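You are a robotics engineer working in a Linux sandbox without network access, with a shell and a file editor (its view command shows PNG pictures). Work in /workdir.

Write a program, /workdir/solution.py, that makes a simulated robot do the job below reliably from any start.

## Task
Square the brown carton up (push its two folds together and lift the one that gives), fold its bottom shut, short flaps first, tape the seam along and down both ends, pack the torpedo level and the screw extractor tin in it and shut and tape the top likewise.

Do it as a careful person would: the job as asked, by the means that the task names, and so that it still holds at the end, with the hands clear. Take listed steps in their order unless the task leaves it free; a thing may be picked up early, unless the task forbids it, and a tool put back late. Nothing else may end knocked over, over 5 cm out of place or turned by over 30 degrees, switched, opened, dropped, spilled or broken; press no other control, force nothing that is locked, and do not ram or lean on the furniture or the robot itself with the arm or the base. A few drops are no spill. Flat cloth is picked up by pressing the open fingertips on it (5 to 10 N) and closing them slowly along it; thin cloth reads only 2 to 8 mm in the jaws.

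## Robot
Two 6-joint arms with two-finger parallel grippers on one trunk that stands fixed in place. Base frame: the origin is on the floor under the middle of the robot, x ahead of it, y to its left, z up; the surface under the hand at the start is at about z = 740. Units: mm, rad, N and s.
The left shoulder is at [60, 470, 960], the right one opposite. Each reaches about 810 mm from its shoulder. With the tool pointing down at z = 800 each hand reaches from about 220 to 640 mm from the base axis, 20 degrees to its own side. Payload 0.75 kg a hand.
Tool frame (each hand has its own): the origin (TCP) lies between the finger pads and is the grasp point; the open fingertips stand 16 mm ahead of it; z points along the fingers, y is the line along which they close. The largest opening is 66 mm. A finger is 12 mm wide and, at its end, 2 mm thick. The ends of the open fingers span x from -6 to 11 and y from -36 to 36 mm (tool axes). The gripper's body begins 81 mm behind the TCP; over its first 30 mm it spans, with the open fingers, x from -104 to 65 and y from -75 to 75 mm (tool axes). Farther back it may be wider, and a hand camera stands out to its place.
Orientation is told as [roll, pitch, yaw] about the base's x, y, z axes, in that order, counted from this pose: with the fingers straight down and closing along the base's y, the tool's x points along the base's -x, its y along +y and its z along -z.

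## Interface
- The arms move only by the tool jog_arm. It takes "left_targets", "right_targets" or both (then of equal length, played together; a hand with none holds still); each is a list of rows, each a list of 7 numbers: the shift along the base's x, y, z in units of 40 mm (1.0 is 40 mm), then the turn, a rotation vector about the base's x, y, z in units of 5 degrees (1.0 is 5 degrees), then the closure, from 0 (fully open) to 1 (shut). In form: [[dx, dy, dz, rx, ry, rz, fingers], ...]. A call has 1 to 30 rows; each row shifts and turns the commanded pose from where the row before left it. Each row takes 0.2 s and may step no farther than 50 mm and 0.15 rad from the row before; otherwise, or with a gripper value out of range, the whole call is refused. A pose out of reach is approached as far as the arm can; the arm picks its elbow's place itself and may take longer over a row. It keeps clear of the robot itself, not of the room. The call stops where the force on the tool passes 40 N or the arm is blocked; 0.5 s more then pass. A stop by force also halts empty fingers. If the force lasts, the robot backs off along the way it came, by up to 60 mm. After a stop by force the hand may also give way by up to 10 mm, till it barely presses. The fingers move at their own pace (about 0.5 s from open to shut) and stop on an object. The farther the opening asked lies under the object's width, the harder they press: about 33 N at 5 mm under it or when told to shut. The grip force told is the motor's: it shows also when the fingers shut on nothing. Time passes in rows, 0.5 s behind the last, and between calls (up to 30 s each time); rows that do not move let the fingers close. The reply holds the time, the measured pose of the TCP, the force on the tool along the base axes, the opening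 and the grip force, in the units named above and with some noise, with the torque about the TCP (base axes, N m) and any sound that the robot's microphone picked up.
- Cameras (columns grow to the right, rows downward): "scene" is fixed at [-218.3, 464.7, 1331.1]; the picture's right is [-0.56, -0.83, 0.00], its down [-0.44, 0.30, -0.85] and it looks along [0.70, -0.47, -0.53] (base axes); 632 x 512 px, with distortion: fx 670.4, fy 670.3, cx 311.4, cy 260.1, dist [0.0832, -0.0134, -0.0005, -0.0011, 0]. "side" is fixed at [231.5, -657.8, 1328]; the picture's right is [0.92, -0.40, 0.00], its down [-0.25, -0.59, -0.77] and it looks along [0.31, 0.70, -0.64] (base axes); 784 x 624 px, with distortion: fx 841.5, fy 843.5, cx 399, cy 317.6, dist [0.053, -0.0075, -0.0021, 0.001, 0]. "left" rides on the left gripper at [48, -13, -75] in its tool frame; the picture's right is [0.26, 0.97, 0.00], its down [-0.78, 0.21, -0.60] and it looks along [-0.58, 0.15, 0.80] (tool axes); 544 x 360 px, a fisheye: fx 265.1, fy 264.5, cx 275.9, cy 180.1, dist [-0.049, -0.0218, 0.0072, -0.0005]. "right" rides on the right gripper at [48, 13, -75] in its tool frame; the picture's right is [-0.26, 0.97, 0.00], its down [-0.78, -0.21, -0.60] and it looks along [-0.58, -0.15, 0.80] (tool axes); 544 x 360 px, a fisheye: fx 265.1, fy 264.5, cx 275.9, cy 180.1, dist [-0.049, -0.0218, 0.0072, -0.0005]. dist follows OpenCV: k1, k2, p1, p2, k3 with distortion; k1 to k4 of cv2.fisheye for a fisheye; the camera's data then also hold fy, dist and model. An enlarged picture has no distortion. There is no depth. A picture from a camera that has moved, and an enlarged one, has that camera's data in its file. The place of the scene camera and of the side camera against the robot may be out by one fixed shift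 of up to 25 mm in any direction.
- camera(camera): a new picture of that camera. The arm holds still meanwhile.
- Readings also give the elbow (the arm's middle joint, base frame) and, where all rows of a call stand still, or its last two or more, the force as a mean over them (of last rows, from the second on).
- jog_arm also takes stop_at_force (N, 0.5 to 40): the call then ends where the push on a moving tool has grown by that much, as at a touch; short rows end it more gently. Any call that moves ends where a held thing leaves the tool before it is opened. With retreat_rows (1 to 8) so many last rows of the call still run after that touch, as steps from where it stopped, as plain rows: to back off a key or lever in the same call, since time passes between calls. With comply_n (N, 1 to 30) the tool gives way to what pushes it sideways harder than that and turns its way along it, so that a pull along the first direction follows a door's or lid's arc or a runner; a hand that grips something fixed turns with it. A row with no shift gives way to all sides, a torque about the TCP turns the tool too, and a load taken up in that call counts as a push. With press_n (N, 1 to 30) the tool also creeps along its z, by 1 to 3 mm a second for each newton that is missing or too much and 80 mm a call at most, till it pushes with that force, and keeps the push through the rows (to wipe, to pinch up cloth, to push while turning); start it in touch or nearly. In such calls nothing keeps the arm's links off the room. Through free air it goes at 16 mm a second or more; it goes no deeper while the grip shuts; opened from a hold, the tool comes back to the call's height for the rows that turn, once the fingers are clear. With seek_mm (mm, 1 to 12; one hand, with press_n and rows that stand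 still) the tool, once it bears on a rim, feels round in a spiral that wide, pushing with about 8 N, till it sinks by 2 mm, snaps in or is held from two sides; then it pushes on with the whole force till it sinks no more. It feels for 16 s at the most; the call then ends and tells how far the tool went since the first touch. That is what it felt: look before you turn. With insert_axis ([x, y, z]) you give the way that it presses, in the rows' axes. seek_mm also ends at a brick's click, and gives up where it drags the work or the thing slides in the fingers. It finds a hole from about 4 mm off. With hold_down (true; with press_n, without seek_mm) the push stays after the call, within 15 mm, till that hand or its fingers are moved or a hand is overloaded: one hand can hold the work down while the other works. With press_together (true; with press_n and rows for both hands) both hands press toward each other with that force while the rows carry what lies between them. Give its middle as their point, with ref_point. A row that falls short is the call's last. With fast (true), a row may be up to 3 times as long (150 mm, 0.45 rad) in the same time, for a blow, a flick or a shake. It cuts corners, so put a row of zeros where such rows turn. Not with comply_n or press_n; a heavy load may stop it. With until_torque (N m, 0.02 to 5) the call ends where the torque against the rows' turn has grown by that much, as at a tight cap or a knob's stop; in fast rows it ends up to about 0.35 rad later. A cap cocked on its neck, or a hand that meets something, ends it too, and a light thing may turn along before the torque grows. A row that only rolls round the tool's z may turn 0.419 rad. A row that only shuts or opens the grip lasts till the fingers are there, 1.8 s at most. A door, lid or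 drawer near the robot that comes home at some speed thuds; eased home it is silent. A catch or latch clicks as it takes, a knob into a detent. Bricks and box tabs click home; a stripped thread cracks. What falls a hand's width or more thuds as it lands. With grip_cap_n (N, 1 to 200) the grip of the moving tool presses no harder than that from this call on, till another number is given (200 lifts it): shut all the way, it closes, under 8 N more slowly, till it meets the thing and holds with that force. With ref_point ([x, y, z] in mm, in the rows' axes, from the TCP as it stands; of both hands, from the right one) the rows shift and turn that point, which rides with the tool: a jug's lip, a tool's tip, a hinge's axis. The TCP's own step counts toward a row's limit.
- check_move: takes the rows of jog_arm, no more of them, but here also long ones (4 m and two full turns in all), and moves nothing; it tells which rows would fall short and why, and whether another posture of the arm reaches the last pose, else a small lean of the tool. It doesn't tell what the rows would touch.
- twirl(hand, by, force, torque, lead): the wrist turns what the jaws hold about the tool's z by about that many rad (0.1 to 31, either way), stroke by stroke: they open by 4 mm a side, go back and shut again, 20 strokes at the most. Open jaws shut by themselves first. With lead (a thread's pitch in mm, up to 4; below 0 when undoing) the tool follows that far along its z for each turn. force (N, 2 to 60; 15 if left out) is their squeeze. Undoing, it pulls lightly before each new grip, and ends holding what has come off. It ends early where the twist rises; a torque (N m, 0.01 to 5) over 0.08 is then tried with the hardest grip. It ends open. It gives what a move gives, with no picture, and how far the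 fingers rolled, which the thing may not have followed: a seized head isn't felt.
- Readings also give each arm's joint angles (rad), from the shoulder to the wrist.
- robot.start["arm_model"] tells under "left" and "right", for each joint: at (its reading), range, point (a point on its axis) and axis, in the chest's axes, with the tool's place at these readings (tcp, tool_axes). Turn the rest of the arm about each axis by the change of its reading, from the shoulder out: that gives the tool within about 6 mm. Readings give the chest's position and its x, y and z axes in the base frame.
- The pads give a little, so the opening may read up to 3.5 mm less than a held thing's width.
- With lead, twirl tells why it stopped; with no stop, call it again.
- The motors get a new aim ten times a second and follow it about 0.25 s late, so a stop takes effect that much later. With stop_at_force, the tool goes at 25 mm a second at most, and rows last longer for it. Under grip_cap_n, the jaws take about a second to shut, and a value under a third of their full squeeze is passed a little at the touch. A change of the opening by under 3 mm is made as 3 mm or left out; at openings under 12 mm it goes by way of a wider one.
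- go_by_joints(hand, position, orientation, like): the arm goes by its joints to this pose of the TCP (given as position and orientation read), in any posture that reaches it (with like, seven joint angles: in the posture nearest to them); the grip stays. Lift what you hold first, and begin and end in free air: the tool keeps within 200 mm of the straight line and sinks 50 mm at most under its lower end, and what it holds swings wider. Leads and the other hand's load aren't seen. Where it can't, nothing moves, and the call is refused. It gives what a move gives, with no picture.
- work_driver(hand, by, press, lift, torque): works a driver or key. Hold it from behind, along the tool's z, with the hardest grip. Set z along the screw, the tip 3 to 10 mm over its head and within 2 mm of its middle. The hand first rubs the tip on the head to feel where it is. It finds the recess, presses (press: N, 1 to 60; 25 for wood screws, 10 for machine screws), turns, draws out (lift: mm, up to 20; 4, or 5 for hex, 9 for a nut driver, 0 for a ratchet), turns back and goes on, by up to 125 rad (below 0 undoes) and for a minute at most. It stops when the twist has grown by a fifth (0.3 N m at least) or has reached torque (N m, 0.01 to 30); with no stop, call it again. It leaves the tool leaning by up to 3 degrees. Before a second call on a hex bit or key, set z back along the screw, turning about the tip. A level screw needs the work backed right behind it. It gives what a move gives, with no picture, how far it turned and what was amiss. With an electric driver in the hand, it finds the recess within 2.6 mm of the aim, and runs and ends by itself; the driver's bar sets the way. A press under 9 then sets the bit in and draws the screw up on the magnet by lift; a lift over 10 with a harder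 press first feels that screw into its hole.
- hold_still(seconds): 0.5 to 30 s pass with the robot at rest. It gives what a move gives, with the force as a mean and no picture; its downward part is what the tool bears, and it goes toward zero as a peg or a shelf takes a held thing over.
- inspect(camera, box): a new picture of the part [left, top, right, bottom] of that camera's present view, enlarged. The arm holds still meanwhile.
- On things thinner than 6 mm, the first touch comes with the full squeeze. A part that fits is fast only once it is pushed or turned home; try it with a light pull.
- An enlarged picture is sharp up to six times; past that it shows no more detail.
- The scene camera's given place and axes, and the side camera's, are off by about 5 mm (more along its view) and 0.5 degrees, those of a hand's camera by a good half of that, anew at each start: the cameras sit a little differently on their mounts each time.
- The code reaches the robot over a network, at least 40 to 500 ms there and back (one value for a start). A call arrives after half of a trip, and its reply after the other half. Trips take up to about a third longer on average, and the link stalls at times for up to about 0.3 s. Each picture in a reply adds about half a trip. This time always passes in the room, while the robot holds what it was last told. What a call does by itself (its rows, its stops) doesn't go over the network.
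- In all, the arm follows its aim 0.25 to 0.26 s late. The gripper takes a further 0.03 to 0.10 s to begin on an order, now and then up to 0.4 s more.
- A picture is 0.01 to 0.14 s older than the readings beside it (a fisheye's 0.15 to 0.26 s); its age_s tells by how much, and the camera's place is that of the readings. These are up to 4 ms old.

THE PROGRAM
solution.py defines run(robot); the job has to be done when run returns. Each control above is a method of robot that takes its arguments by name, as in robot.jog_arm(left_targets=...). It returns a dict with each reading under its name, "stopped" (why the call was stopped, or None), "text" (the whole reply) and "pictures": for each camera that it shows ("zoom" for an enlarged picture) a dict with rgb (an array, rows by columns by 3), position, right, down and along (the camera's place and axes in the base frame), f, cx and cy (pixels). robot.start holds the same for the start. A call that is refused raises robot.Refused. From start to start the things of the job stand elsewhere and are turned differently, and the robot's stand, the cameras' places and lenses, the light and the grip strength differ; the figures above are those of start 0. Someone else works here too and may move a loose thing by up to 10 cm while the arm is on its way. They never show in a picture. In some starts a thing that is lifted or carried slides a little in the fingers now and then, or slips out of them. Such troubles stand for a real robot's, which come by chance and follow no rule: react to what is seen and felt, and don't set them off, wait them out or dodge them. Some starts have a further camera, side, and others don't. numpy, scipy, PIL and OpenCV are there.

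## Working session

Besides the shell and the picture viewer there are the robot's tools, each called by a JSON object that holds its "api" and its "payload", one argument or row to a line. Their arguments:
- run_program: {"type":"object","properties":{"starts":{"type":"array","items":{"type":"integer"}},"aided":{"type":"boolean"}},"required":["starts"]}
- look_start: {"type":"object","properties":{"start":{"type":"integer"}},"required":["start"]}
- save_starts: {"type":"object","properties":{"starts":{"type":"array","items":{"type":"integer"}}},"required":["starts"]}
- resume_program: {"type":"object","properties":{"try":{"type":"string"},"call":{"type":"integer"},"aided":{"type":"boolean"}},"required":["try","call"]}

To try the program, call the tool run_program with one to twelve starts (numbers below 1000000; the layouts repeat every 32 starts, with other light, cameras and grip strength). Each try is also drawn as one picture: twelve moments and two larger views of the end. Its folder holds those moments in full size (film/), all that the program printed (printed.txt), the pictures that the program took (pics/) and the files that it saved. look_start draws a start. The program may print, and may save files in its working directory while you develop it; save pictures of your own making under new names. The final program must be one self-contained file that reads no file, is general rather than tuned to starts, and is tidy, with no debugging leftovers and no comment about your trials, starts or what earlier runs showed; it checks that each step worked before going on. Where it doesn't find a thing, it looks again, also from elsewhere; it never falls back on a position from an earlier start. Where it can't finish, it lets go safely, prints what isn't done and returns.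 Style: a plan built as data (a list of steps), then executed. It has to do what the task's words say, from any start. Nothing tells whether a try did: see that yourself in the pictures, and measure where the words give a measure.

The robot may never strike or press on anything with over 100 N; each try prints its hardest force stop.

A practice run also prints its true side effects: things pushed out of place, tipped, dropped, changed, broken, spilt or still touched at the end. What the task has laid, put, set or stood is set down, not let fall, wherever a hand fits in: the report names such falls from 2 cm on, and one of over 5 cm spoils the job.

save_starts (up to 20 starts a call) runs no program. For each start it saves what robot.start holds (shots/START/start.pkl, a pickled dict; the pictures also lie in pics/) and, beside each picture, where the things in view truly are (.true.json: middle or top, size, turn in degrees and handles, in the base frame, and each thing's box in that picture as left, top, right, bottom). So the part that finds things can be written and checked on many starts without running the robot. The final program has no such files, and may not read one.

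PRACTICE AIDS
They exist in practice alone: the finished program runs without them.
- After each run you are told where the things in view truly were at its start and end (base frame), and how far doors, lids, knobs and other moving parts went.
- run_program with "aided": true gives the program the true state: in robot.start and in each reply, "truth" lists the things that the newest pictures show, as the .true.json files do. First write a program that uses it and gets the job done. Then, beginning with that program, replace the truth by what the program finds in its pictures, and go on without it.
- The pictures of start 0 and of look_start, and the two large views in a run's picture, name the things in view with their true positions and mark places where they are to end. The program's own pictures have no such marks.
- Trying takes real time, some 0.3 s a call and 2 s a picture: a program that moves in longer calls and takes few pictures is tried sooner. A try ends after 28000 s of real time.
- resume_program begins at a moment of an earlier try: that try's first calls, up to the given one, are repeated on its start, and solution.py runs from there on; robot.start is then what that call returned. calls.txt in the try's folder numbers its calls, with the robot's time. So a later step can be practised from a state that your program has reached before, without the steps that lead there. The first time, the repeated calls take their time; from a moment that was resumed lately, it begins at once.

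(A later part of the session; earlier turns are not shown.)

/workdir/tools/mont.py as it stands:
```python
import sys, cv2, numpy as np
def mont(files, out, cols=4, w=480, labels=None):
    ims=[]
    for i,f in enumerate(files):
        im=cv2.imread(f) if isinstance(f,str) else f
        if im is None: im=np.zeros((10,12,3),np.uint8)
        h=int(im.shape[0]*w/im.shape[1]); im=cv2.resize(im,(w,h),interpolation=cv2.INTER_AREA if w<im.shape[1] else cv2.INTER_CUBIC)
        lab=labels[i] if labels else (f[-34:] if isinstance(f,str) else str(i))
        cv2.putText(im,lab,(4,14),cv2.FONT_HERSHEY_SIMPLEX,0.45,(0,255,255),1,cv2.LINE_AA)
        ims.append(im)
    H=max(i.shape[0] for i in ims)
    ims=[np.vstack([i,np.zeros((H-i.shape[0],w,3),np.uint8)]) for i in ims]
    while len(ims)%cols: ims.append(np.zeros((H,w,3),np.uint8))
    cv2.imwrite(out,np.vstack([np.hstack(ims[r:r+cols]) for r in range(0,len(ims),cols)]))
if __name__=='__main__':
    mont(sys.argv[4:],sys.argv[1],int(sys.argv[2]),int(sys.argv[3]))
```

```bash
cd /workdir && ls && ls dev tools old && cat mk.sh last.sh && cat dev/core.py
```

```text
__pycache__
dev
last.sh
mk.sh
old
pics
runs
shots
solution.py
start0
tools
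view
dev:
aid.py
base.py
core.py
mot.py
sight.py
x1.py
x2.py
x3.py
x4.py
x5.py
x6.py
x7.py
x8.py

old:
e1.py
e2.py
e3.py
e4.py
e5.py
e6.py

tools:
fake.py
kin.py
lay.py
mont.py
u.py
v.py
#!/bin/bash
# usage: [R=run C=call] mk.sh parts...
cd /workdir
S=$(python3 - <<PY
import glob,os
R,C='$R','$C'
if R:
    d=glob.glob(f'runs/{R}_*')[0]; t=[float(l.split()[1]) for l in open(d+'/calls.txt') if l.split()[0]==C][0]
    L=[l.split() for f in glob.glob(d+'/**/state.txt',recursive=True) for l in open(f)]
    L=[l for l in L if float(l[0])<=t+0.15]
    print(L[-1][1] if L else '')
PY
)
(cat dev/core.py; echo "STATE='$S'"; cat dev/aid.py $(for f in "$@"; do echo dev/$f.py; done)) > solution.py; python3 -m py_compile solution.py; date; echo state ${#S}
#!/bin/bash
# usage: last.sh [cols w n]   (montage of the last n pictures)
cd /workdir; date; R=$(ls -d runs/* | sort -V | tail -1); echo $R; cat $R/printed.txt $(find $R -name log.txt) | cut -c1-200 | tail -${N:-70}
if [ -n "$1" ]; then python3 tools/mont.py view/a.png $1 $2 $(ls $R/pics/*${G}*.png | grep -v /000_ | tail -${3:-8}); fi
from collections import namedtuple

import cv2
import numpy as np
from scipy.ndimage import map_coordinates
from scipy.optimize import least_squares
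from scipy.spatial.transform import Rotation

# ---------------------------------------------------------------- geometry
# Poses are 4 x 4 matrices; lengths are in mm and angles in degrees unless noted.


def at(x=0.0, y=0.0, z=0.0):
    pose = np.eye(4)
    pose[:3, 3] = x, y, z
    return pose


def turn(rotvec):
    pose = np.eye(4)
    pose[:3, :3] = cv2.Rodrigues(np.asarray(rotvec, float))[0]
    return pose


def rx(angle):
    return turn([np.radians(angle), 0, 0])


def ry(angle):
    return turn([0, np.radians(angle), 0])


def rz(angle):
    return turn([0, 0, np.radians(angle)])


def inv(pose):
    return np.linalg.inv(pose)


def place(pose):
    return pose[:3, 3]


def heading(pose):
    return np.degrees(np.arctan2(pose[1, 0], pose[0, 0]))


def carry(pose, points):
    return np.asarray(points, float) @ pose[:3, :3].T + pose[:3, 3]


def between(a, b):
    """Shift and rotation vector (rad), in base axes, that lead from pose a to pose b."""
    return place(b) - place(a), Rotation.from_matrix(b[:3, :3] @ a[:3, :3].T).as_rotvec()


def blend(a, b, part):
    shift, rotvec = between(a, b)
    pose = turn(rotvec * part) @ a
    pose[:3, 3] = place(a) + shift * part
    return pose


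def sind(angle):
    return np.sin(np.radians(angle))


def cosd(angle):
    return np.cos(np.radians(angle))


def norm(vector):
    return float(np.linalg.norm(vector))


def wrap(angle, period=360.0):
    return (angle + period / 2) % period - period / 2


# ---------------------------------------------------------------- arms

HANDS = ("left", "right")
SIDE = {"left": 1, "right": -1}
TABLE = 740.0
DOWN = np.diag([-1.0, 1.0, -1.0, 1.0])
TIPS = at(z=-16)  # pose of the fingertips -> pose of the TCP
UPPER_ARM, ELBOW_OFFSET, FOREARM, WRIST = np.hypot(300, 60), np.arctan2(60, 300), 300.0, 199.7
REACH = 590.0  # shoulder to wrist
LIMITS = np.array([[-3.05, 3.05], [-1.81, 1.22], [0.04, 3.10], [-3.05, 3.05], [-1.83, 2.19], [-3.05, 3.05]])
FRICTION = np.array([0.003, 0.014, 0.0083, 0, 0, 0])  # rad by which each joint trails its aim
STIFFNESS = np.array([150e3, 160e3, 230e3, 120e3, 120e3, 120e3])  # N mm / rad


def shoulder(hand):
    return np.array([60.0, 470.0 * SIDE[hand], 960.0])


def stretch(hand, pose):
    return norm(carry(pose, [0, 0, -WRIST]) - shoulder(hand))


def joints_for(hand, pose, bend=1):
    """The six joint angles (rad) for a TCP pose; the sign of `bend` tells which way the wrist is bent."""
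    wrist = carry(pose, [0, 0, -WRIST]) - shoulder(hand)
    span = np.clip(norm(wrist), 20.0, UPPER_ARM + FOREARM - 0.5)
    swing = np.arctan2(wrist[1], wrist[0])
    lift = (np.pi / 2 - np.arctan2(wrist[2], np.hypot(*wrist[:2]))
            - np.arccos((UPPER_ARM ** 2 + span ** 2 - FOREARM ** 2) / (2 * UPPER_ARM * span)))
    elbow = np.pi - np.arccos((UPPER_ARM ** 2 + FOREARM ** 2 - span ** 2) / (2 * UPPER_ARM * FOREARM))
    m = (turn([0, np.pi / 2 - lift - elbow, 0]) @ turn([0, 0, -swing]) @ pose @ ry(-90))[:3, :3]
    roll, pitch, spin = np.arctan2(m[1, 0], -m[2, 0]), np.arccos(np.clip(m[0, 0], -1, 1)), np.arctan2(m[0, 1], m[0, 2])
    sign, half = -SIDE[hand], np.pi * (bend < 0)
    return np.array([sign * swing, lift - ELBOW_OFFSET, elbow + ELBOW_OFFSET,
                     wrap(sign * roll + half, 2 * np.pi), pitch * np.cos(half), wrap(sign * spin + half, 2 * np.pi)])


def links(hand, q):
    """Elbow, wrist and TCP pose for six joint angles."""
    sign = -SIDE[hand]
    base = at(*shoulder(hand)) @ turn([0, 0, sign * q[0]])
    elbow = base @ turn([0, q[1] + ELBOW_OFFSET, 0]) @ at(z=UPPER_ARM)
    wrist = elbow @ turn([0, q[2] - ELBOW_OFFSET - np.pi / 2, 0]) @ at(x=FOREARM)
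    tool = wrist @ turn([sign * q[3], 0, 0]) @ turn([0, q[4], 0]) @ turn([sign * q[5], 0, 0]) @ ry(90) @ at(z=WRIST)
    return place(elbow), place(wrist), tool


def give(hand, q, force):
    """How far the joints' aims have to lie ahead for the hand to push with this force."""
    if not np.any(force):
        return np.zeros(6)
    tcp = place(links(hand, q)[2])
    return np.array([(place(links(hand, q + nudge)[2]) - tcp) @ force / 1e-4 for nudge in np.eye(6) * 1e-4]) / STIFFNESS


def slack(q):
    return float(np.minimum(q - LIMITS[:, 0], LIMITS[:, 1] - q).min())


class Trouble(Exception):
    """A step did not work."""


class Arms:
    """Moves the hands along paths and makes up for the friction of the soft joints."""

    def __init__(self, robot):
        self.robot = robot
        self.reply = robot.start
        self.aim = {hand: self.pose(hand) for hand in HANDS}
        self.lead = {hand: np.zeros(6) for hand in HANDS}
        self.push = {hand: np.zeros(3) for hand in HANDS}
        self.grip = {hand: float(self.width(hand) < 60) for hand in HANDS}

    def pose(self, hand):
        pose = turn(Rotation.from_euler("xyz", self.reply[hand + "_orientation"]).as_rotvec()) @ DOWN
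        pose[:3, 3] = self.reply[hand + "_position"]
        return pose

    def joints(self, hand):
        return np.delete(self.reply[hand + "_joint angles"], 2)

    def width(self, hand):
        return self.reply[hand + "_width"]

    def lag(self, hand):
        """How far the hand is held back from its aim; it pushes with about 1 N for each mm."""
        return place(self.aim[hand]) - place(self.pose(hand))

    def rows(self, hand, poses, grips, pushes):
        bend = self.joints(hand)[4]
        q = joints_for(hand, self.aim[hand], bend)
        sent = links(hand, q + self.lead[hand] + give(hand, q, self.push[hand]))[2]
        rows = []
        for pose, grip, push in zip(poses, grips, pushes):
            beyond = stretch(hand, pose) - REACH
            if beyond > 0:
                pose = at(*(shoulder(hand) - carry(pose, [0, 0, -WRIST])) * beyond / (beyond + REACH)) @ pose
            before, q = q, joints_for(hand, pose, bend)
            self.watch(hand, beyond, q, before)
            self.lead[hand] = np.clip(self.lead[hand] + 5 * (q - before), -FRICTION, FRICTION)
            target = links(hand, q + self.lead[hand] + give(hand, q, push))[2]
            shift, rotvec = between(sent, target)
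            part = min(1.0, 49 / max(norm(shift), 1e-6), 0.147 / max(norm(rotvec), 1e-6))
            sent = blend(sent, target, part)
            rows.append([float(v) for v in (*shift * part / 40, *np.degrees(rotvec * part) / 5, grip)])
            self.aim[hand] = pose
        self.grip[hand], self.push[hand] = grips[-1], pushes[-1]
        return rows

    def watch(self, hand, beyond, q, before):
        pass

    def move(self, paths, step=25.0, grip=None, push=None, touch=(), rest=0, **options):
        """Play equally long lists of poses, one list a hand, with `step` mm a row at most.

        `grip` is the closure to reach along the way. Hands named in `touch` end against something and keep
        their push. Tells whether the rows ran to their end."""
        paths = {hand: [self.aim[hand], *(path if isinstance(path, list) else [path])] for hand, path in paths.items()}
        poses = {hand: [] for hand in paths}
        for i in range(len(next(iter(paths.values()))) - 1):
            legs = [between(path[i], path[i + 1]) for path in paths.values()]
            count = int(np.ceil(max(max(norm(s) / step, norm(r) / min(0.115, step / 150), 0.1) for s, r in legs)))
            for hand, path in paths.items():
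                poses[hand] += [blend(path[i], path[i + 1], (k + 1) / count) for k in range(count)]
        rows = {}
        for hand, path in poses.items():
            end = self.grip[hand] if grip is None else grip[hand] if isinstance(grip, dict) else grip
            force = np.asarray((push or {}).get(hand, np.zeros(3)), float)
            grips = list(np.linspace(self.grip[hand], end, len(path) + 1)[1:]) + [end] * rest
            path = path + path[-1:] * rest
            pushes = [self.push[hand] + (force - self.push[hand]) * min(1, (k + 1) / min(4, len(path))) for k in range(len(path))]
            rows[hand] = self.rows(hand, path, grips, pushes)
        done = True
        for first in range(0, len(next(iter(rows.values()))), 30):
            self.reply = self.robot.jog_arm(**{hand + "_targets": r[first:first + 30] for hand, r in rows.items()}, **options)
            if self.reply["stopped"] or "out of reach" in self.reply["text"]:
                done = False
                break
        for hand in paths:
            if not done:
                self.lead[hand], self.push[hand] = np.zeros(6), np.zeros(3)
            if not done or not (hand in touch or self.push[hand].any()):
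                self.aim[hand] = self.pose(hand)
        return done

    def settle(self, targets, within=2.5, tries=2):
        """Creep the hands onto their targets in free air."""
        for _ in range(tries):
            off = {hand: pose for hand, pose in targets.items() if norm(between(self.pose(hand), pose)[0]) > within}
            if off:
                self.move(off, step=10)

    def swing(self, targets, **options):
        """Go to the targets with the joints turning evenly."""
        ends = {}
        for hand, pose in targets.items():
            bend = self.joints(hand)[4]
            ends[hand] = joints_for(hand, self.aim[hand], bend), joints_for(hand, pose, bend)
        count = 1
        while True:
            paths = {hand: [links(hand, a + (b - a) * k / count)[2] for k in range(count + 1)] for hand, (a, b) in ends.items()}
            legs = [between(a, b) for path in paths.values() for a, b in zip(path, path[1:])]
            if all(norm(s) < 38 and norm(r) < 0.11 for s, r in legs):
                return self.move({hand: path[1:] for hand, path in paths.items()}, step=40, **options)
            count += 1

    def fingers(self, hand, grip, touch=(), **options):
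        self.move({hand: self.aim[hand]}, grip=grip, touch=touch, rest=2, **options)
        return self.width(hand)

    def picture(self, camera):
        reply = self.robot.camera(camera=camera)
        self.reply = {**self.reply, **reply}
        return reply["pictures"][camera]
```

```bash
cd /workdir && cat dev/sight.py && cat tools/v.py && cat /tmp/a.py
```

```text
# ---------------------------------------------------------------- seeing


class View:
    """One picture with its lens and the camera's pose (columns: right, down, along, position)."""

    def __init__(self, picture):
        self.rgb = np.asarray(picture["rgb"], np.float32)
        self.pose = np.eye(4)
        self.pose[:3] = np.column_stack([picture[key] for key in ("right", "down", "along", "position")])
        self.pose[:3, :3] = Rotation.from_matrix(self.pose[:3, :3]).as_matrix()
        self.focal = np.array([picture["f"], picture.get("fy", picture["f"])])
        self.centre = np.array([picture["cx"], picture["cy"]])
        self.fisheye = picture.get("model") == "fisheye"
        self.dist = np.asarray(picture.get("dist", np.zeros(5)), float)
        smooth = cv2.GaussianBlur(self.rgb, (0, 0), 2)
        bright = smooth.min(axis=2)
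        plain = (bright > 0.6 * np.percentile(bright, 95)) & (np.ptp(smooth, axis=2) < 0.3 * bright) & (smooth.max(axis=2) < 250)
        white = np.median(smooth[plain], axis=0) if plain.sum() > 500 else np.full(3, 170.0)
        self.rgb = self.rgb / white.astype(np.float32)
        black = cv2.GaussianBlur(self.rgb.max(axis=2), (0, 0), 1) < 0.2
        black = cv2.morphologyEx(black.astype(np.uint8), cv2.MORPH_OPEN, np.ones((7, 7), np.uint8))
        self.hidden = cv2.dilate(black, np.ones((7, 7), np.uint8)).astype(np.float32)

    def pixels(self, points, pose=None):
        pose = self.pose if pose is None else pose
        local = (np.asarray(points, float) - place(pose)) @ pose[:3, :3]
        k = self.dist
        if self.fisheye:
            radius = np.hypot(local[..., :1], local[..., 1:2]) + 1e-9
            angle = np.minimum(np.arctan2(radius, local[..., 2:]), 1.5)
            flat = local[..., :2] / radius * angle * np.polyval([*k[::-1], 1], angle ** 2)
        else:
            flat = local[..., :2] / np.maximum(local[..., 2:], 1.0)
            square = np.minimum((flat ** 2).sum(axis=-1, keepdims=True), 1.5)
            flat = flat * (np.polyval([k[4], k[1], k[0], 1], square) + 2 * flat @ k[[3, 2], None]) + square * k[[3, 2]]
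        return flat * self.focal + self.centre

    def sample(self, image, pixels, outside=np.nan):
        values = map_coordinates(image, [pixels[..., 1].ravel(), pixels[..., 0].ravel()], order=1, cval=outside)
        return values.reshape(pixels.shape[:-1])

    def tint(self, weights):
        """A mix of the colours that is zero on everything grey."""
        return cv2.GaussianBlur(self.rgb @ np.asarray(weights, np.float32), (0, 0), 0.7)


def pierced(eye, points, faces, short=0.0):
    """Whether the rays from the eye through the points meet a face; `short`: only that far in front of the point."""
    rays = points - eye
    normal = np.cross(faces[:, 2] - faces[:, 0], faces[:, 3] - faces[:, 1])
    depth = np.einsum("fk,fk->f", faces[:, 0] - eye, normal) / (rays @ normal.T + 1e-9)
    fans = np.cross(faces - eye, np.roll(faces, -1, axis=1) - eye)
    inside = (np.einsum("nk,fsk->nfs", rays, fans) <= 0).all(axis=2) & (depth > 0)
    if short:
        inside &= depth < 1 - short / np.linalg.norm(rays, axis=1, keepdims=True)
    return inside.any(axis=1)


class Outline:
    """Points on the edges that a view shows of a shape (an array of four-cornered faces, turning left from outside)."""

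    def __init__(self, view, faces, spacing=8.0):
        eye = place(view.pose)
        normal = np.cross(faces[:, 2] - faces[:, 0], faces[:, 3] - faces[:, 1])
        normal /= np.linalg.norm(normal, axis=1, keepdims=True)
        toward = eye - faces.mean(axis=1)
        front = np.einsum("fk,fk->f", toward, normal) > 0.03 * np.linalg.norm(toward, axis=1)
        sides = np.roll(faces, -1, axis=1) - faces
        counts = np.round(np.linalg.norm(sides, axis=2) / spacing).astype(int) * front[:, None]
        self.face, self.side = np.divmod(np.repeat(np.arange(counts.size), counts.ravel()), 4)
        self.part = np.concatenate([(np.arange(n) + 0.5) / max(n, 1) for n in counts.ravel()])[:, None]
        points, along = self.points(faces), sides[self.face, self.side]
        along /= np.linalg.norm(along, axis=1, keepdims=True)
        outward = np.cross(along, eye - points)
        outward *= np.linalg.norm(eye - points, axis=1, keepdims=True) / np.linalg.norm(outward, axis=1, keepdims=True) / view.focal[0]
        pixels = view.pixels(points)
        run = view.pixels(points + along) - pixels
        self.across = np.column_stack([-run[:, 1], run[:, 0]]) / (np.linalg.norm(run, axis=1, keepdims=True) + 1e-9)
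        self.free = ~(pierced(eye, points + 3 * outward, faces[front]) | pierced(eye, points + 6 * outward, faces[front]))
        keep = ~pierced(eye, points, faces[front], short=2.0) & (view.sample(view.hidden, pixels, 1.0) < 0.5)
        for name in ("face", "side", "part", "across", "free"):
            setattr(self, name, getattr(self, name)[keep])

    def points(self, faces):
        return faces[self.face, self.side] * (1 - self.part) + faces[self.face, (self.side + 1) % 4] * self.part


def find_edges(view, tint, pixels, across, free, reach):
    """For each point, how far along `across` the picture has its edge, and how clear that edge is (0 to 1)."""
    steps = np.arange(-reach - 1.5, reach + 2, 0.5)
    lines = pixels[:, None] + steps[:, None] * across[:, None]
    along = across[:, None, ::-1] * [1.5, -1.5]
    values = sum(view.sample(tint, lines + side * along) for side in (-1, 0, 1)) / 3
    values[view.sample(view.hidden, lines, 1.0) > 0.5] = np.nan
    drop = np.nan_to_num(values[:, :-4] - values[:, 4:])
    drop = np.where(free[:, None], drop, np.abs(drop))
    steps = steps[2:-2]
    peaks = (drop[:, 1:-1] >= drop[:, :-2]) & (drop[:, 1:-1] >= drop[:, 2:]) & (drop[:, :-2] != 0) & (drop[:, 2:] != 0)
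    best = 1 + np.argmax(peaks * drop[:, 1:-1] * np.exp(-(steps[1:-1] / (1.5 * reach)) ** 2), axis=1)
    rows = np.arange(len(best))
    before, top, after = (drop[rows, best + k] for k in (-1, 0, 1))
    offset = steps[best] + np.clip(0.25 * (after - before) / np.maximum(2 * top - before - after, 1e-6), -0.25, 0.25)
    return offset, np.clip((top - 0.02) / 0.05, 0, 1) * peaks[rows, best - 1]


def nudged(pose, change):
    """The pose shifted (mm) and turned (degrees) along its own axes."""
    return pose @ at(*change[:3]) @ turn(np.radians(change[3:]))


def fit(views, shape, guess, spread, colour, loose=None, reaches=(10, 10, 6, 4, 3, 3), inner=0.0):
    """Fit shape(values) to the edges in the views.

    `spread` tells how far each value may lie from the guess and `loose` the same for the six numbers of each
    camera's pose; `inner` is the weight of edges that lie within the outline."""
    size = len(guess)
    prior = np.concatenate([guess, np.zeros(6 * len(views))])
    stiff = 1 / np.concatenate([spread, np.tile(np.full(6, 1e-3) if loose is None else loose, len(views))]) ** 2
    state, poses = prior.copy(), [view.pose for view in views]
    tints = [view.tint(colour) for view in views]
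    for reach in reaches:
        faces = shape(state[:size])
        others = [shape(state[:size] + nudge) for nudge in 0.01 * np.eye(size)]
        slopes, offsets, weights, frees = [], [], [], []
        for i, view in enumerate(views):
            own = slice(size + 6 * i, size + 6 * i + 6)
            view.pose = nudged(poses[i], state[own])
            outline = Outline(view, faces)
            points = outline.points(faces)
            pixels = view.pixels(points)
            moved = [view.pixels(outline.points(other)) for other in others]
            moved += [view.pixels(points, nudged(poses[i], state[own] + nudge)) for nudge in 0.01 * np.eye(6)]
            slope = np.zeros((len(points), len(state)))
            slope[:, np.r_[:size, own]] = np.einsum("pnk,nk->np", np.array(moved) - pixels, outline.across) / 0.01
            offset, clear = find_edges(view, tints[i], pixels, outline.across, outline.free, reach)
            slopes.append(slope), offsets.append(offset), frees.append(outline.free)
            weights.append(clear * np.where(outline.free, 1.0, inner))
        slope, offset, weight, free = (np.concatenate(part) for part in (slopes, offsets, weights, frees))
        change = np.zeros(len(state))
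        for scale in (reach, reach / 2, reach / 4, reach / 4):
            trust = weight / (1 + ((offset - slope @ change) / scale) ** 2) ** 2 / 4
            sureness = slope.T @ (slope * trust[:, None])
            change = np.linalg.solve(sureness + np.diag(stiff), slope.T @ (trust * offset) + stiff * (prior - state))
        state += change
    for i, view in enumerate(views):
        view.pose = nudged(poses[i], state[size + 6 * i:size + 6 * i + 6])
    agree = (np.abs(offset - slope @ change) < 1.5) & (weight > 0.3) & free
    return Fit(state[:size], agree.sum() / max(free.sum(), 1), int(agree.sum()), sureness)


Fit = namedtuple("Fit", "values share count sureness")

# ---------------------------------------------------------------- shapes

CARD = 3.7  # thickness
LENGTH, WIDTH, FLAP = 240.0, 170.0, 86.0
HINGE_LONG, HINGE_SHORT = 50.5, 46.8  # from the middle of the walls
WARM = (1, 0, -1)


def sheet(corner, along, up):
    """The two faces of a piece of card."""
    face = corner + np.array([0 * up, along, along + up, up])
    half = np.cross(along, up) / norm(along) / norm(up) * CARD / 2
    return [face + half, (face - half)[::-1]]


def carton_shape(pose, skew=0.0, upper=(0, 0, 0, 0), lower=(0, 0, 0, 0)):
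    """The carton about its middle, the walls along z; flap angles go near, right, far, left."""
    end, side, up = WIDTH * np.array([cosd(skew), -sind(skew), 0]), np.array([0, LENGTH, 0]), np.array([0, 0, 1.0])
    corners = np.array([side, 0 * side, end, end + side]) - (end + side) / 2
    faces = []
    for i in range(4):
        run = corners[(i + 1) % 4] - corners[i]
        along = run / norm(run)
        out = np.cross(along, up)
        corner, hinge, slot = corners[i] + out * CARD / 2, (HINGE_LONG, HINGE_SHORT)[i % 2], (0.0, 2.5)[i % 2]
        faces += sheet(corner - along * CARD - up * hinge, run + 2 * along * CARD, 2 * hinge * up)
        for sign, angle in ((1, upper[i]), (-1, lower[i])):
            faces += sheet(corner + along * slot + sign * hinge * up, run - 2 * along * slot, FLAP * (sign * up * cosd(angle) - out * sind(angle)))
    return carry(pose, faces)


def lying_shape(x, y, yaw, skew):
    """The carton with its front wall on the table; x and y are that wall's middle."""
    return carton_shape(at(x, y, TABLE + CARD) @ rz(yaw) @ at(0, -WIDTH / 2 * sind(skew), WIDTH / 2 * cosd(skew)) @ ry(-90), skew)
import json,glob,os,sys,pickle,time
exec(open('/workdir/dev/core.py').read()); exec(open('/workdir/dev/sight.py').read())
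sys.path.insert(0,'/workdir/tools')
from mont import mont
np.set_printoptions(precision=2, suppress=True, linewidth=200)
def load(f):
    d=json.load(open(f.replace('.png','.json'))); d['rgb']=cv2.imread(f)[:,:,::-1].copy(); v=View(d); v.file=f; return v
def truth(f): return {t['name'].replace('brown carton ',''):t for t in json.load(open(f.replace('.png','.true.json')))['things']}
def draw(v,faces,k=2,im=None):
    if im is None: im=cv2.resize(np.clip(v.rgb[:,:,::-1]*190,0,255).astype(np.uint8),None,fx=k,fy=k,interpolation=cv2.INTER_CUBIC)
    o=Outline(v,faces,4); uv=(v.pixels(o.points(faces))+.5)*k-.5
    for p,f in zip(uv,o.free): cv2.circle(im,(int(p[0]*16),int(p[1]*16)),14,(0,255,0) if f else (255,80,0),-1,cv2.LINE_AA,4)
    return im
def flat_truth(T):
    a=np.array(T['brown carton']['centre']); 
    P=np.array([T[n]['centre'][:2] for n in ('front bottom flap','front top flap','back bottom flap','back top flap','brown carton','back wall','left wall') if n in T])
    Q=np.array([q for n,q in (('front bottom flap',(-93.5,0)),('front top flap',(93.5,0)),('back bottom flap',(-93.5,-169.9)),('back top flap',(93.5,-169.9)),('brown carton',(0,0)),('back wall',(0,-169.9)),('left wall',(0,35.1))) if n in T])
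    r=least_squares(lambda p:(Q@rz(p[2])[:2,:2].T+p[:2]-P).ravel(),[*a[:2],T['brown carton']['yaw']+90]); return r.x
def lastrun(): return sorted(glob.glob('/workdir/runs/*'),key=lambda f:int(os.path.basename(f).split('_')[0]))[-1]
exec(open('/workdir/tools/v.py').read())
ims=[]
for s in range(32):
    T={}
    for f in glob.glob(f'shots/{s}/pics/000_*.png'): T.update(truth(f))
    p=flat_truth(T); v=load(f'shots/{s}/pics/000_right.png'); P0=v.pose.copy(); t=time.time()
    F=lying_shape(*p,88)
    r=fit([v],lambda x:F,np.zeros(0),np.zeros(0),WARM,loose=[15]*3+[4]*3,reaches=(28,20,10,6,4,3,3))
    d,w=between(P0,v.pose); print(s,'share %.2f n %d'%(r.share,r.count),d,np.degrees(w),'%.2f'%(time.time()-t))
    if s in (3,19,7,14): ims.append(draw(v,F))
mont(ims,'view/a.png',2,900)
```

```bash
cd /workdir && cat dev/aid.py && cat dev/x4.py dev/x6.py dev/x7.py dev/x8.py
```

```text
import builtins, time, pickle, base64
np.set_printoptions(precision=2, suppress=True, linewidth=200)
def print(*a,**k):
    with open('log.txt','a') as f: builtins.print(*a,**k,file=f)
def I(v): return '('+' '.join('%d'%round(x) for x in v)+')'
class Dev(Arms):
    strict=True
    def __init__(s,robot):
        super().__init__(robot); s.t0=time.time(); s.warn={}; s.T={}
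        if STATE: s.__dict__.update(pickle.loads(base64.b64decode(STATE)))
        s.want=dict(s.aim)
    def dump(s):
        d={k:v for k,v in s.__dict__.items() if k in ('aim','lead','push','grip','mem')}
        with open('state.txt','a') as f: f.write('%.2f %s\n'%(s.reply['time_s'],base64.b64encode(pickle.dumps(d)).decode()))
    def watch(s,h,beyond,q,before):
        if beyond>2: s.warn[h+' beyond']=max(s.warn.get(h+' beyond',0),round(beyond))
        if slack(q)<0.03: s.warn[h+' limit']=I(np.degrees(q))
        if np.abs(q-before).max()>0.5: s.warn[h+' jump']=I(np.degrees(before))+I(np.degrees(q))
    def move(s,paths,**kw):
        ok=super().move(paths,**kw)
        s.dump()
        for h,p in paths.items(): s.want[h]=p[-1] if isinstance(p,list) else p
        ex=[l for l in s.reply['text'].split('\n') if not l.startswith(('time_s','left_','right_','chest','left joints','right joints','stops so far'))]
        if ex: print('   TEXT',ex)
        if s.warn: print('   WARN',s.warn); s.warn={}
        if not ok and s.strict: raise SystemExit
        return ok
    def show(s,tag='',*hs):
        print(tag,'t=%.0f/%.0f'%(s.reply['time_s'],time.time()-s.t0),end=' ')
        for h in (hs or HANDS):
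            d,r=between(s.want[h],s.pose(h))
            print('|',h[0],I(place(s.pose(h))),'e',I(d),I(np.degrees(r)),'F',I(s.reply[h+'_force']),'w',s.width(h),end=' ')
        print()
    def picture(s,c):
        p=super().picture(c); s.T={t['name'].replace('brown carton ',''):t for t in s.reply.get('truth',[])}; return p
    def zoom(s,c,box): return s.robot.inspect(camera=c,box=[int(b) for b in box])['pictures']['zoom']
    def st(s):
        T=s.T; c=T.get('brown carton')
        o='   carton %s yaw %s tilt %s'%(I(c['centre']),c['yaw'],c['tilt']) if c else '   '
        w=T.get('left wall') or T.get('right wall')
        o+=' wall %s'%(w and w['now'])
        for e in ('bottom','top'): o+=' %s LRFB '%e+' '.join('%d'%round(T[f'{n} {e} flap']['now']) if f'{n} {e} flap' in T else '?' for n in ('left','right','front','back'))
        g=T.get('red tape gun')
        if g and g['centre'][2]>775: o+=' gun %s %s %s'%(I(g['centre']),g['yaw'],g['tilt'])
        print(o)
    def look(s,tag='',c='side'): s.show(tag); s.picture(c); s.st()
    def lying(s):
        c=s.T['brown carton']; return at(c['centre'][0],c['centre'][1],TABLE)@rz(c['yaw']+90)
    def upright(s,nominal=None):
        l=np.array(s.T['left wall']['centre']); r=np.array(s.T['right wall']['centre']); d=l-r
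        if d[1]<0: d=-d
        return at(*((l+r)/2)[:2],TABLE)@rz(np.degrees(np.arctan2(-d[0],d[1])))
    def skew(s):
        e=(s.T.get('left top flap') or s.T['right top flap'])['axis']
        return wrap(heading(s.upright())-np.degrees(np.arctan2(e[1],e[0])),180)
    def thing(s,n):
        c=s.T[n]; return at(c['centre'][0],c['centre'][1],TABLE)@rz(c['yaw'])
    def now(s,n): return s.T[n]['now'] if n in s.T else None
    def need(s,ok):
        if not ok: print('ABORT'); raise SystemExit
def run(robot):
    try: main(Dev(robot))
    except SystemExit: pass
def fork(h,U,x,z,dip,roll=0,d=0,w=66):
    "lower fingertip on the end wall (d inside it)"
    s=SIDE[h]
    return U@at(x,s*(123.5-d),z)@ry(roll)@rx(-s*(90-dip))@DOWN@at(y=-s*w/2)@TIPS
def squeeze(U,f): return {h:-SIDE[h]*f*U[:3,1] for h in HANDS}
def both(b,L,**kw): return b.move({h:[fork(h,*l) for l in L] for h in HANDS},**kw)
def stand(b,C,U):
    "lying frame C (table level) -> upright frame U (table level)"
    A=C@at(0,0,85); B=U@at(z=136)@ry(90); x,z=-30,-20
    b.swing({h:fork(h,at(z=130)@A,x,z,0,0,-50) for h in HANDS},grip=0)
    both(b,[(A,x,z,0,0,-20)]); b.settle({h:fork(h,A,x,z,0,0,-20) for h in HANDS})
    both(b,[(A,x,z,0,0,2)],step=8,touch=HANDS); 
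    both(b,[(A,x,z,0,0,2)]*3,push=squeeze(C,14)); b.look('squeeze')
    A1=at(z=945-A[2,3])@A; B1=at(z=945-B[2,3])@B
    both(b,[(A1,x,z,0,0,2)],step=15,push=squeeze(C,14))
    both(b,[(blend(A1,B1,t),x,z,0,0,2) for t in np.linspace(0,1,16)[1:]],push=squeeze(U,14)); b.look('turned')
    both(b,[(B,x,z,0,0,2)],step=10,push=squeeze(U,14)); b.look('down')
def main4(b):
    b.picture('side'); C=b.lying(); U=at(400,-60,TABLE)
    stand(b,C,U)
    H=U@at(z=183); P=squeeze(U,14); x,z=-20,-17
    both(b,[(H,x,z,-10,90,2)],push=P); b.look('tilt')
    both(b,[(H,x,z,-10,r,2) for r in (75,60,45,30,15,0)],push=P); b.look('rolled')
    both(b,[(H,x,z,d,0,2) for d in (0,10,20,30)],push=P); b.look('30')
    both(b,[(H,x,z,d,0,2) for d in (40,50,60,70)],push=P); b.look('70')
    both(b,[(H,x,z,72,0,-2),(H,x,z-40,72,0,-2)],step=10,touch=HANDS); b.look('deep')
    both(b,[(H,x,z-30,76,0,0,44),(H,x,z-22,80,0,0,22)],step=5,touch=HANDS,grip=1-22/66); b.look('pinch')
    both(b,[(H,x,z-22,80,0,-10,66)],step=5,touch=HANDS,grip=0)
    both(b,[(H,x,z+80,75,0,-15,66)],step=12); b.look('out')
LEVEL=rx(-90)@rz(-90)@DOWN
def reach_in(h,U,x,y,z,dip=50,slew=0,roll=0):
    "middle of the fingertips at x,y,z; the tool points in from this hand's end, fingers close across the seam"
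    s=SIDE[h]
    return U@at(x,y,z)@rz(slew)@rx(s*dip)@ry(roll)@rz(0 if s>0 else 180)@LEVEL@TIPS
def longflaps(b,H):
    L=lambda x,y,z,**k: reach_in('left',H,x,y,z,**k)
    def R(a,r=62,y=25,down=0): return reach_in('right',H,-85+r*sind(a)-5*cosd(a),y,4+r*cosd(a)+4*sind(a)-down,dip=50,slew=-15)
    b.swing({'left':L(72,150,110),'right':at(z=70)@R(-25)},grip={'left':0,'right':1})
    b.settle({'left':L(72,150,110),'right':at(z=70)@R(-25)})
    b.move({'left':[L(72,85,50),L(72,65,10),L(58,65,-4)]},step=10,touch=['left']); b.look('backstop')
    b.move({'right':[R(-25),R(0),R(15),R(30),R(45)]},step=10,touch=['right']); b.look('45')
    b.move({'right':[R(60,60,20),R(75,55,12),R(90,45,5)]},step=10,touch=['right'])
    b.move({'right':[R(90,45,5)]*3},push={'right':[0,0,-18]}); b.look('near flat')
    def F(a,r=58): return L(85-r*sind(a)+3*cosd(a)-33,62,4+r*cosd(a)+4*sind(a))
    b.move({'left':[L(66,65,10),F(-12),F(0),F(15),F(30),F(45)]},step=10,touch=['left']); b.look('45')
    b.move({'left':[F(60),F(75,55),F(90,52)]},step=10,touch=['left'])
    b.move({'left':[F(90,52)]*3},push={'left':[0,0,-18]}); b.look('far flat')
    b.move({'right':[at(z=40)@R(90,45,5),at(0,-150,120)@R(90,45,5)]},step=15); b.look('off')
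def main6(b):
    b.picture('side'); H=b.upright()@at(z=183); x,z=-20,-17
    both(b,[(H,x,z-30,80,0,-10,66)],step=5,touch=HANDS,grip=0); b.look('open')
    both(b,[(H,x,z+80,75,0,-15,66),(H,x,z+130,70,0,-60,66)],step=12); b.look('out')
    longflaps(b,b.upright()@at(z=183))
GRIP=at(-184,32,-2)@DOWN
UPRIGHT=np.array([[0,0,-1,0],[0,-1,0,0],[-1,0,0,0],[0,0,0,1.]])
def gun(T,y,z,lean,x=0): return T@at(x,y,z)@rx(-lean)@UPRIGHT
def gunrest(b): return b.thing('red tape gun')@at(141.5,-50.5,29)
def fetch_gun(b,G):
    h='right'
    b.swing({h:at(z=100)@G@GRIP},grip=0.1); b.settle({h:at(z=100)@G@GRIP})
    b.move({h:G@GRIP},step=12); b.settle({h:G@GRIP}); b.fingers(h,1); b.look('gripped')
    b.move({h:at(z=250)@G@GRIP},step=20)
def truegun(b):
    g=b.T.get('red tape gun')
    if not g: return None
    c=np.array(g['centre']); d=np.array(g['handles'][0])-c; N=b.pose('right')@inv(GRIP)
    def pose(r): P=turn(r)@N; P[:3,3]=c-P[:3,:3]@[-141.5,50.5,0]; return P
    def res(r):
        P=pose(r); return [*(P[:3,:3]@[-93.9,-17.7,0]-d),np.degrees(np.arccos(P[2,2]))-g['tilt'],*(r*5)]
    return pose(least_squares(res,np.zeros(3)).x)
def gs(b,tag,T=None,c='side'):
    b.show(tag,'right'); b.picture(c); P=truegun(b)
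    if 'left wall' in b.T and 'right wall' in b.T: b.mem=b.upright()@at(z=189)
    T=b.mem
    for n,Q in (('read',b.pose('right')@inv(GRIP)),('true',P)):
        if Q is None: continue
        Q=inv(T)@Q; print('     ',n,I(place(Q)),'lean %.0f side %.0f'%(np.degrees(np.arctan2(-Q[1,0],-Q[2,0])),np.degrees(np.arcsin(-Q[0,0]))),end='')
    print('  T',I(place(T)),round(heading(T)),[b.now(n+' bottom flap') for n in ('front','back')])
    return P
def main(b):
    h='right'
    b.picture('side'); T=b.mem=b.upright()@at(z=189)
    K=inv(gs(b,'before'))@b.pose(h)
    P=lambda *a: gun(T,*a)@K
    b.move({h:P(-150,-80,-3)},step=8); b.settle({h:P(-150,-80,-3)},within=1); K=inv(gs(b,'150'))@b.pose(h)
    for y,z in ((-120,-80),(-120,-65),(-110,-65),(-110,-50),(-95,-50),(-95,-35)):
        b.move({h:P(y,z,-3)},step=5,touch=[h]); gs(b,f'{y} {z}')
    b.move({h:P(-125,-35,-3)},step=5,touch=[h]); b.move({h:P(-150,-10,-3)},step=5,touch=[h]); gs(b,'off')
    b.move({h:P(-170,30,-3)},step=5,touch=[h]); gs(b,'off')
    b.move({h:P(-170,80,-3)},step=5,touch=[h]); gs(b,'off')
```

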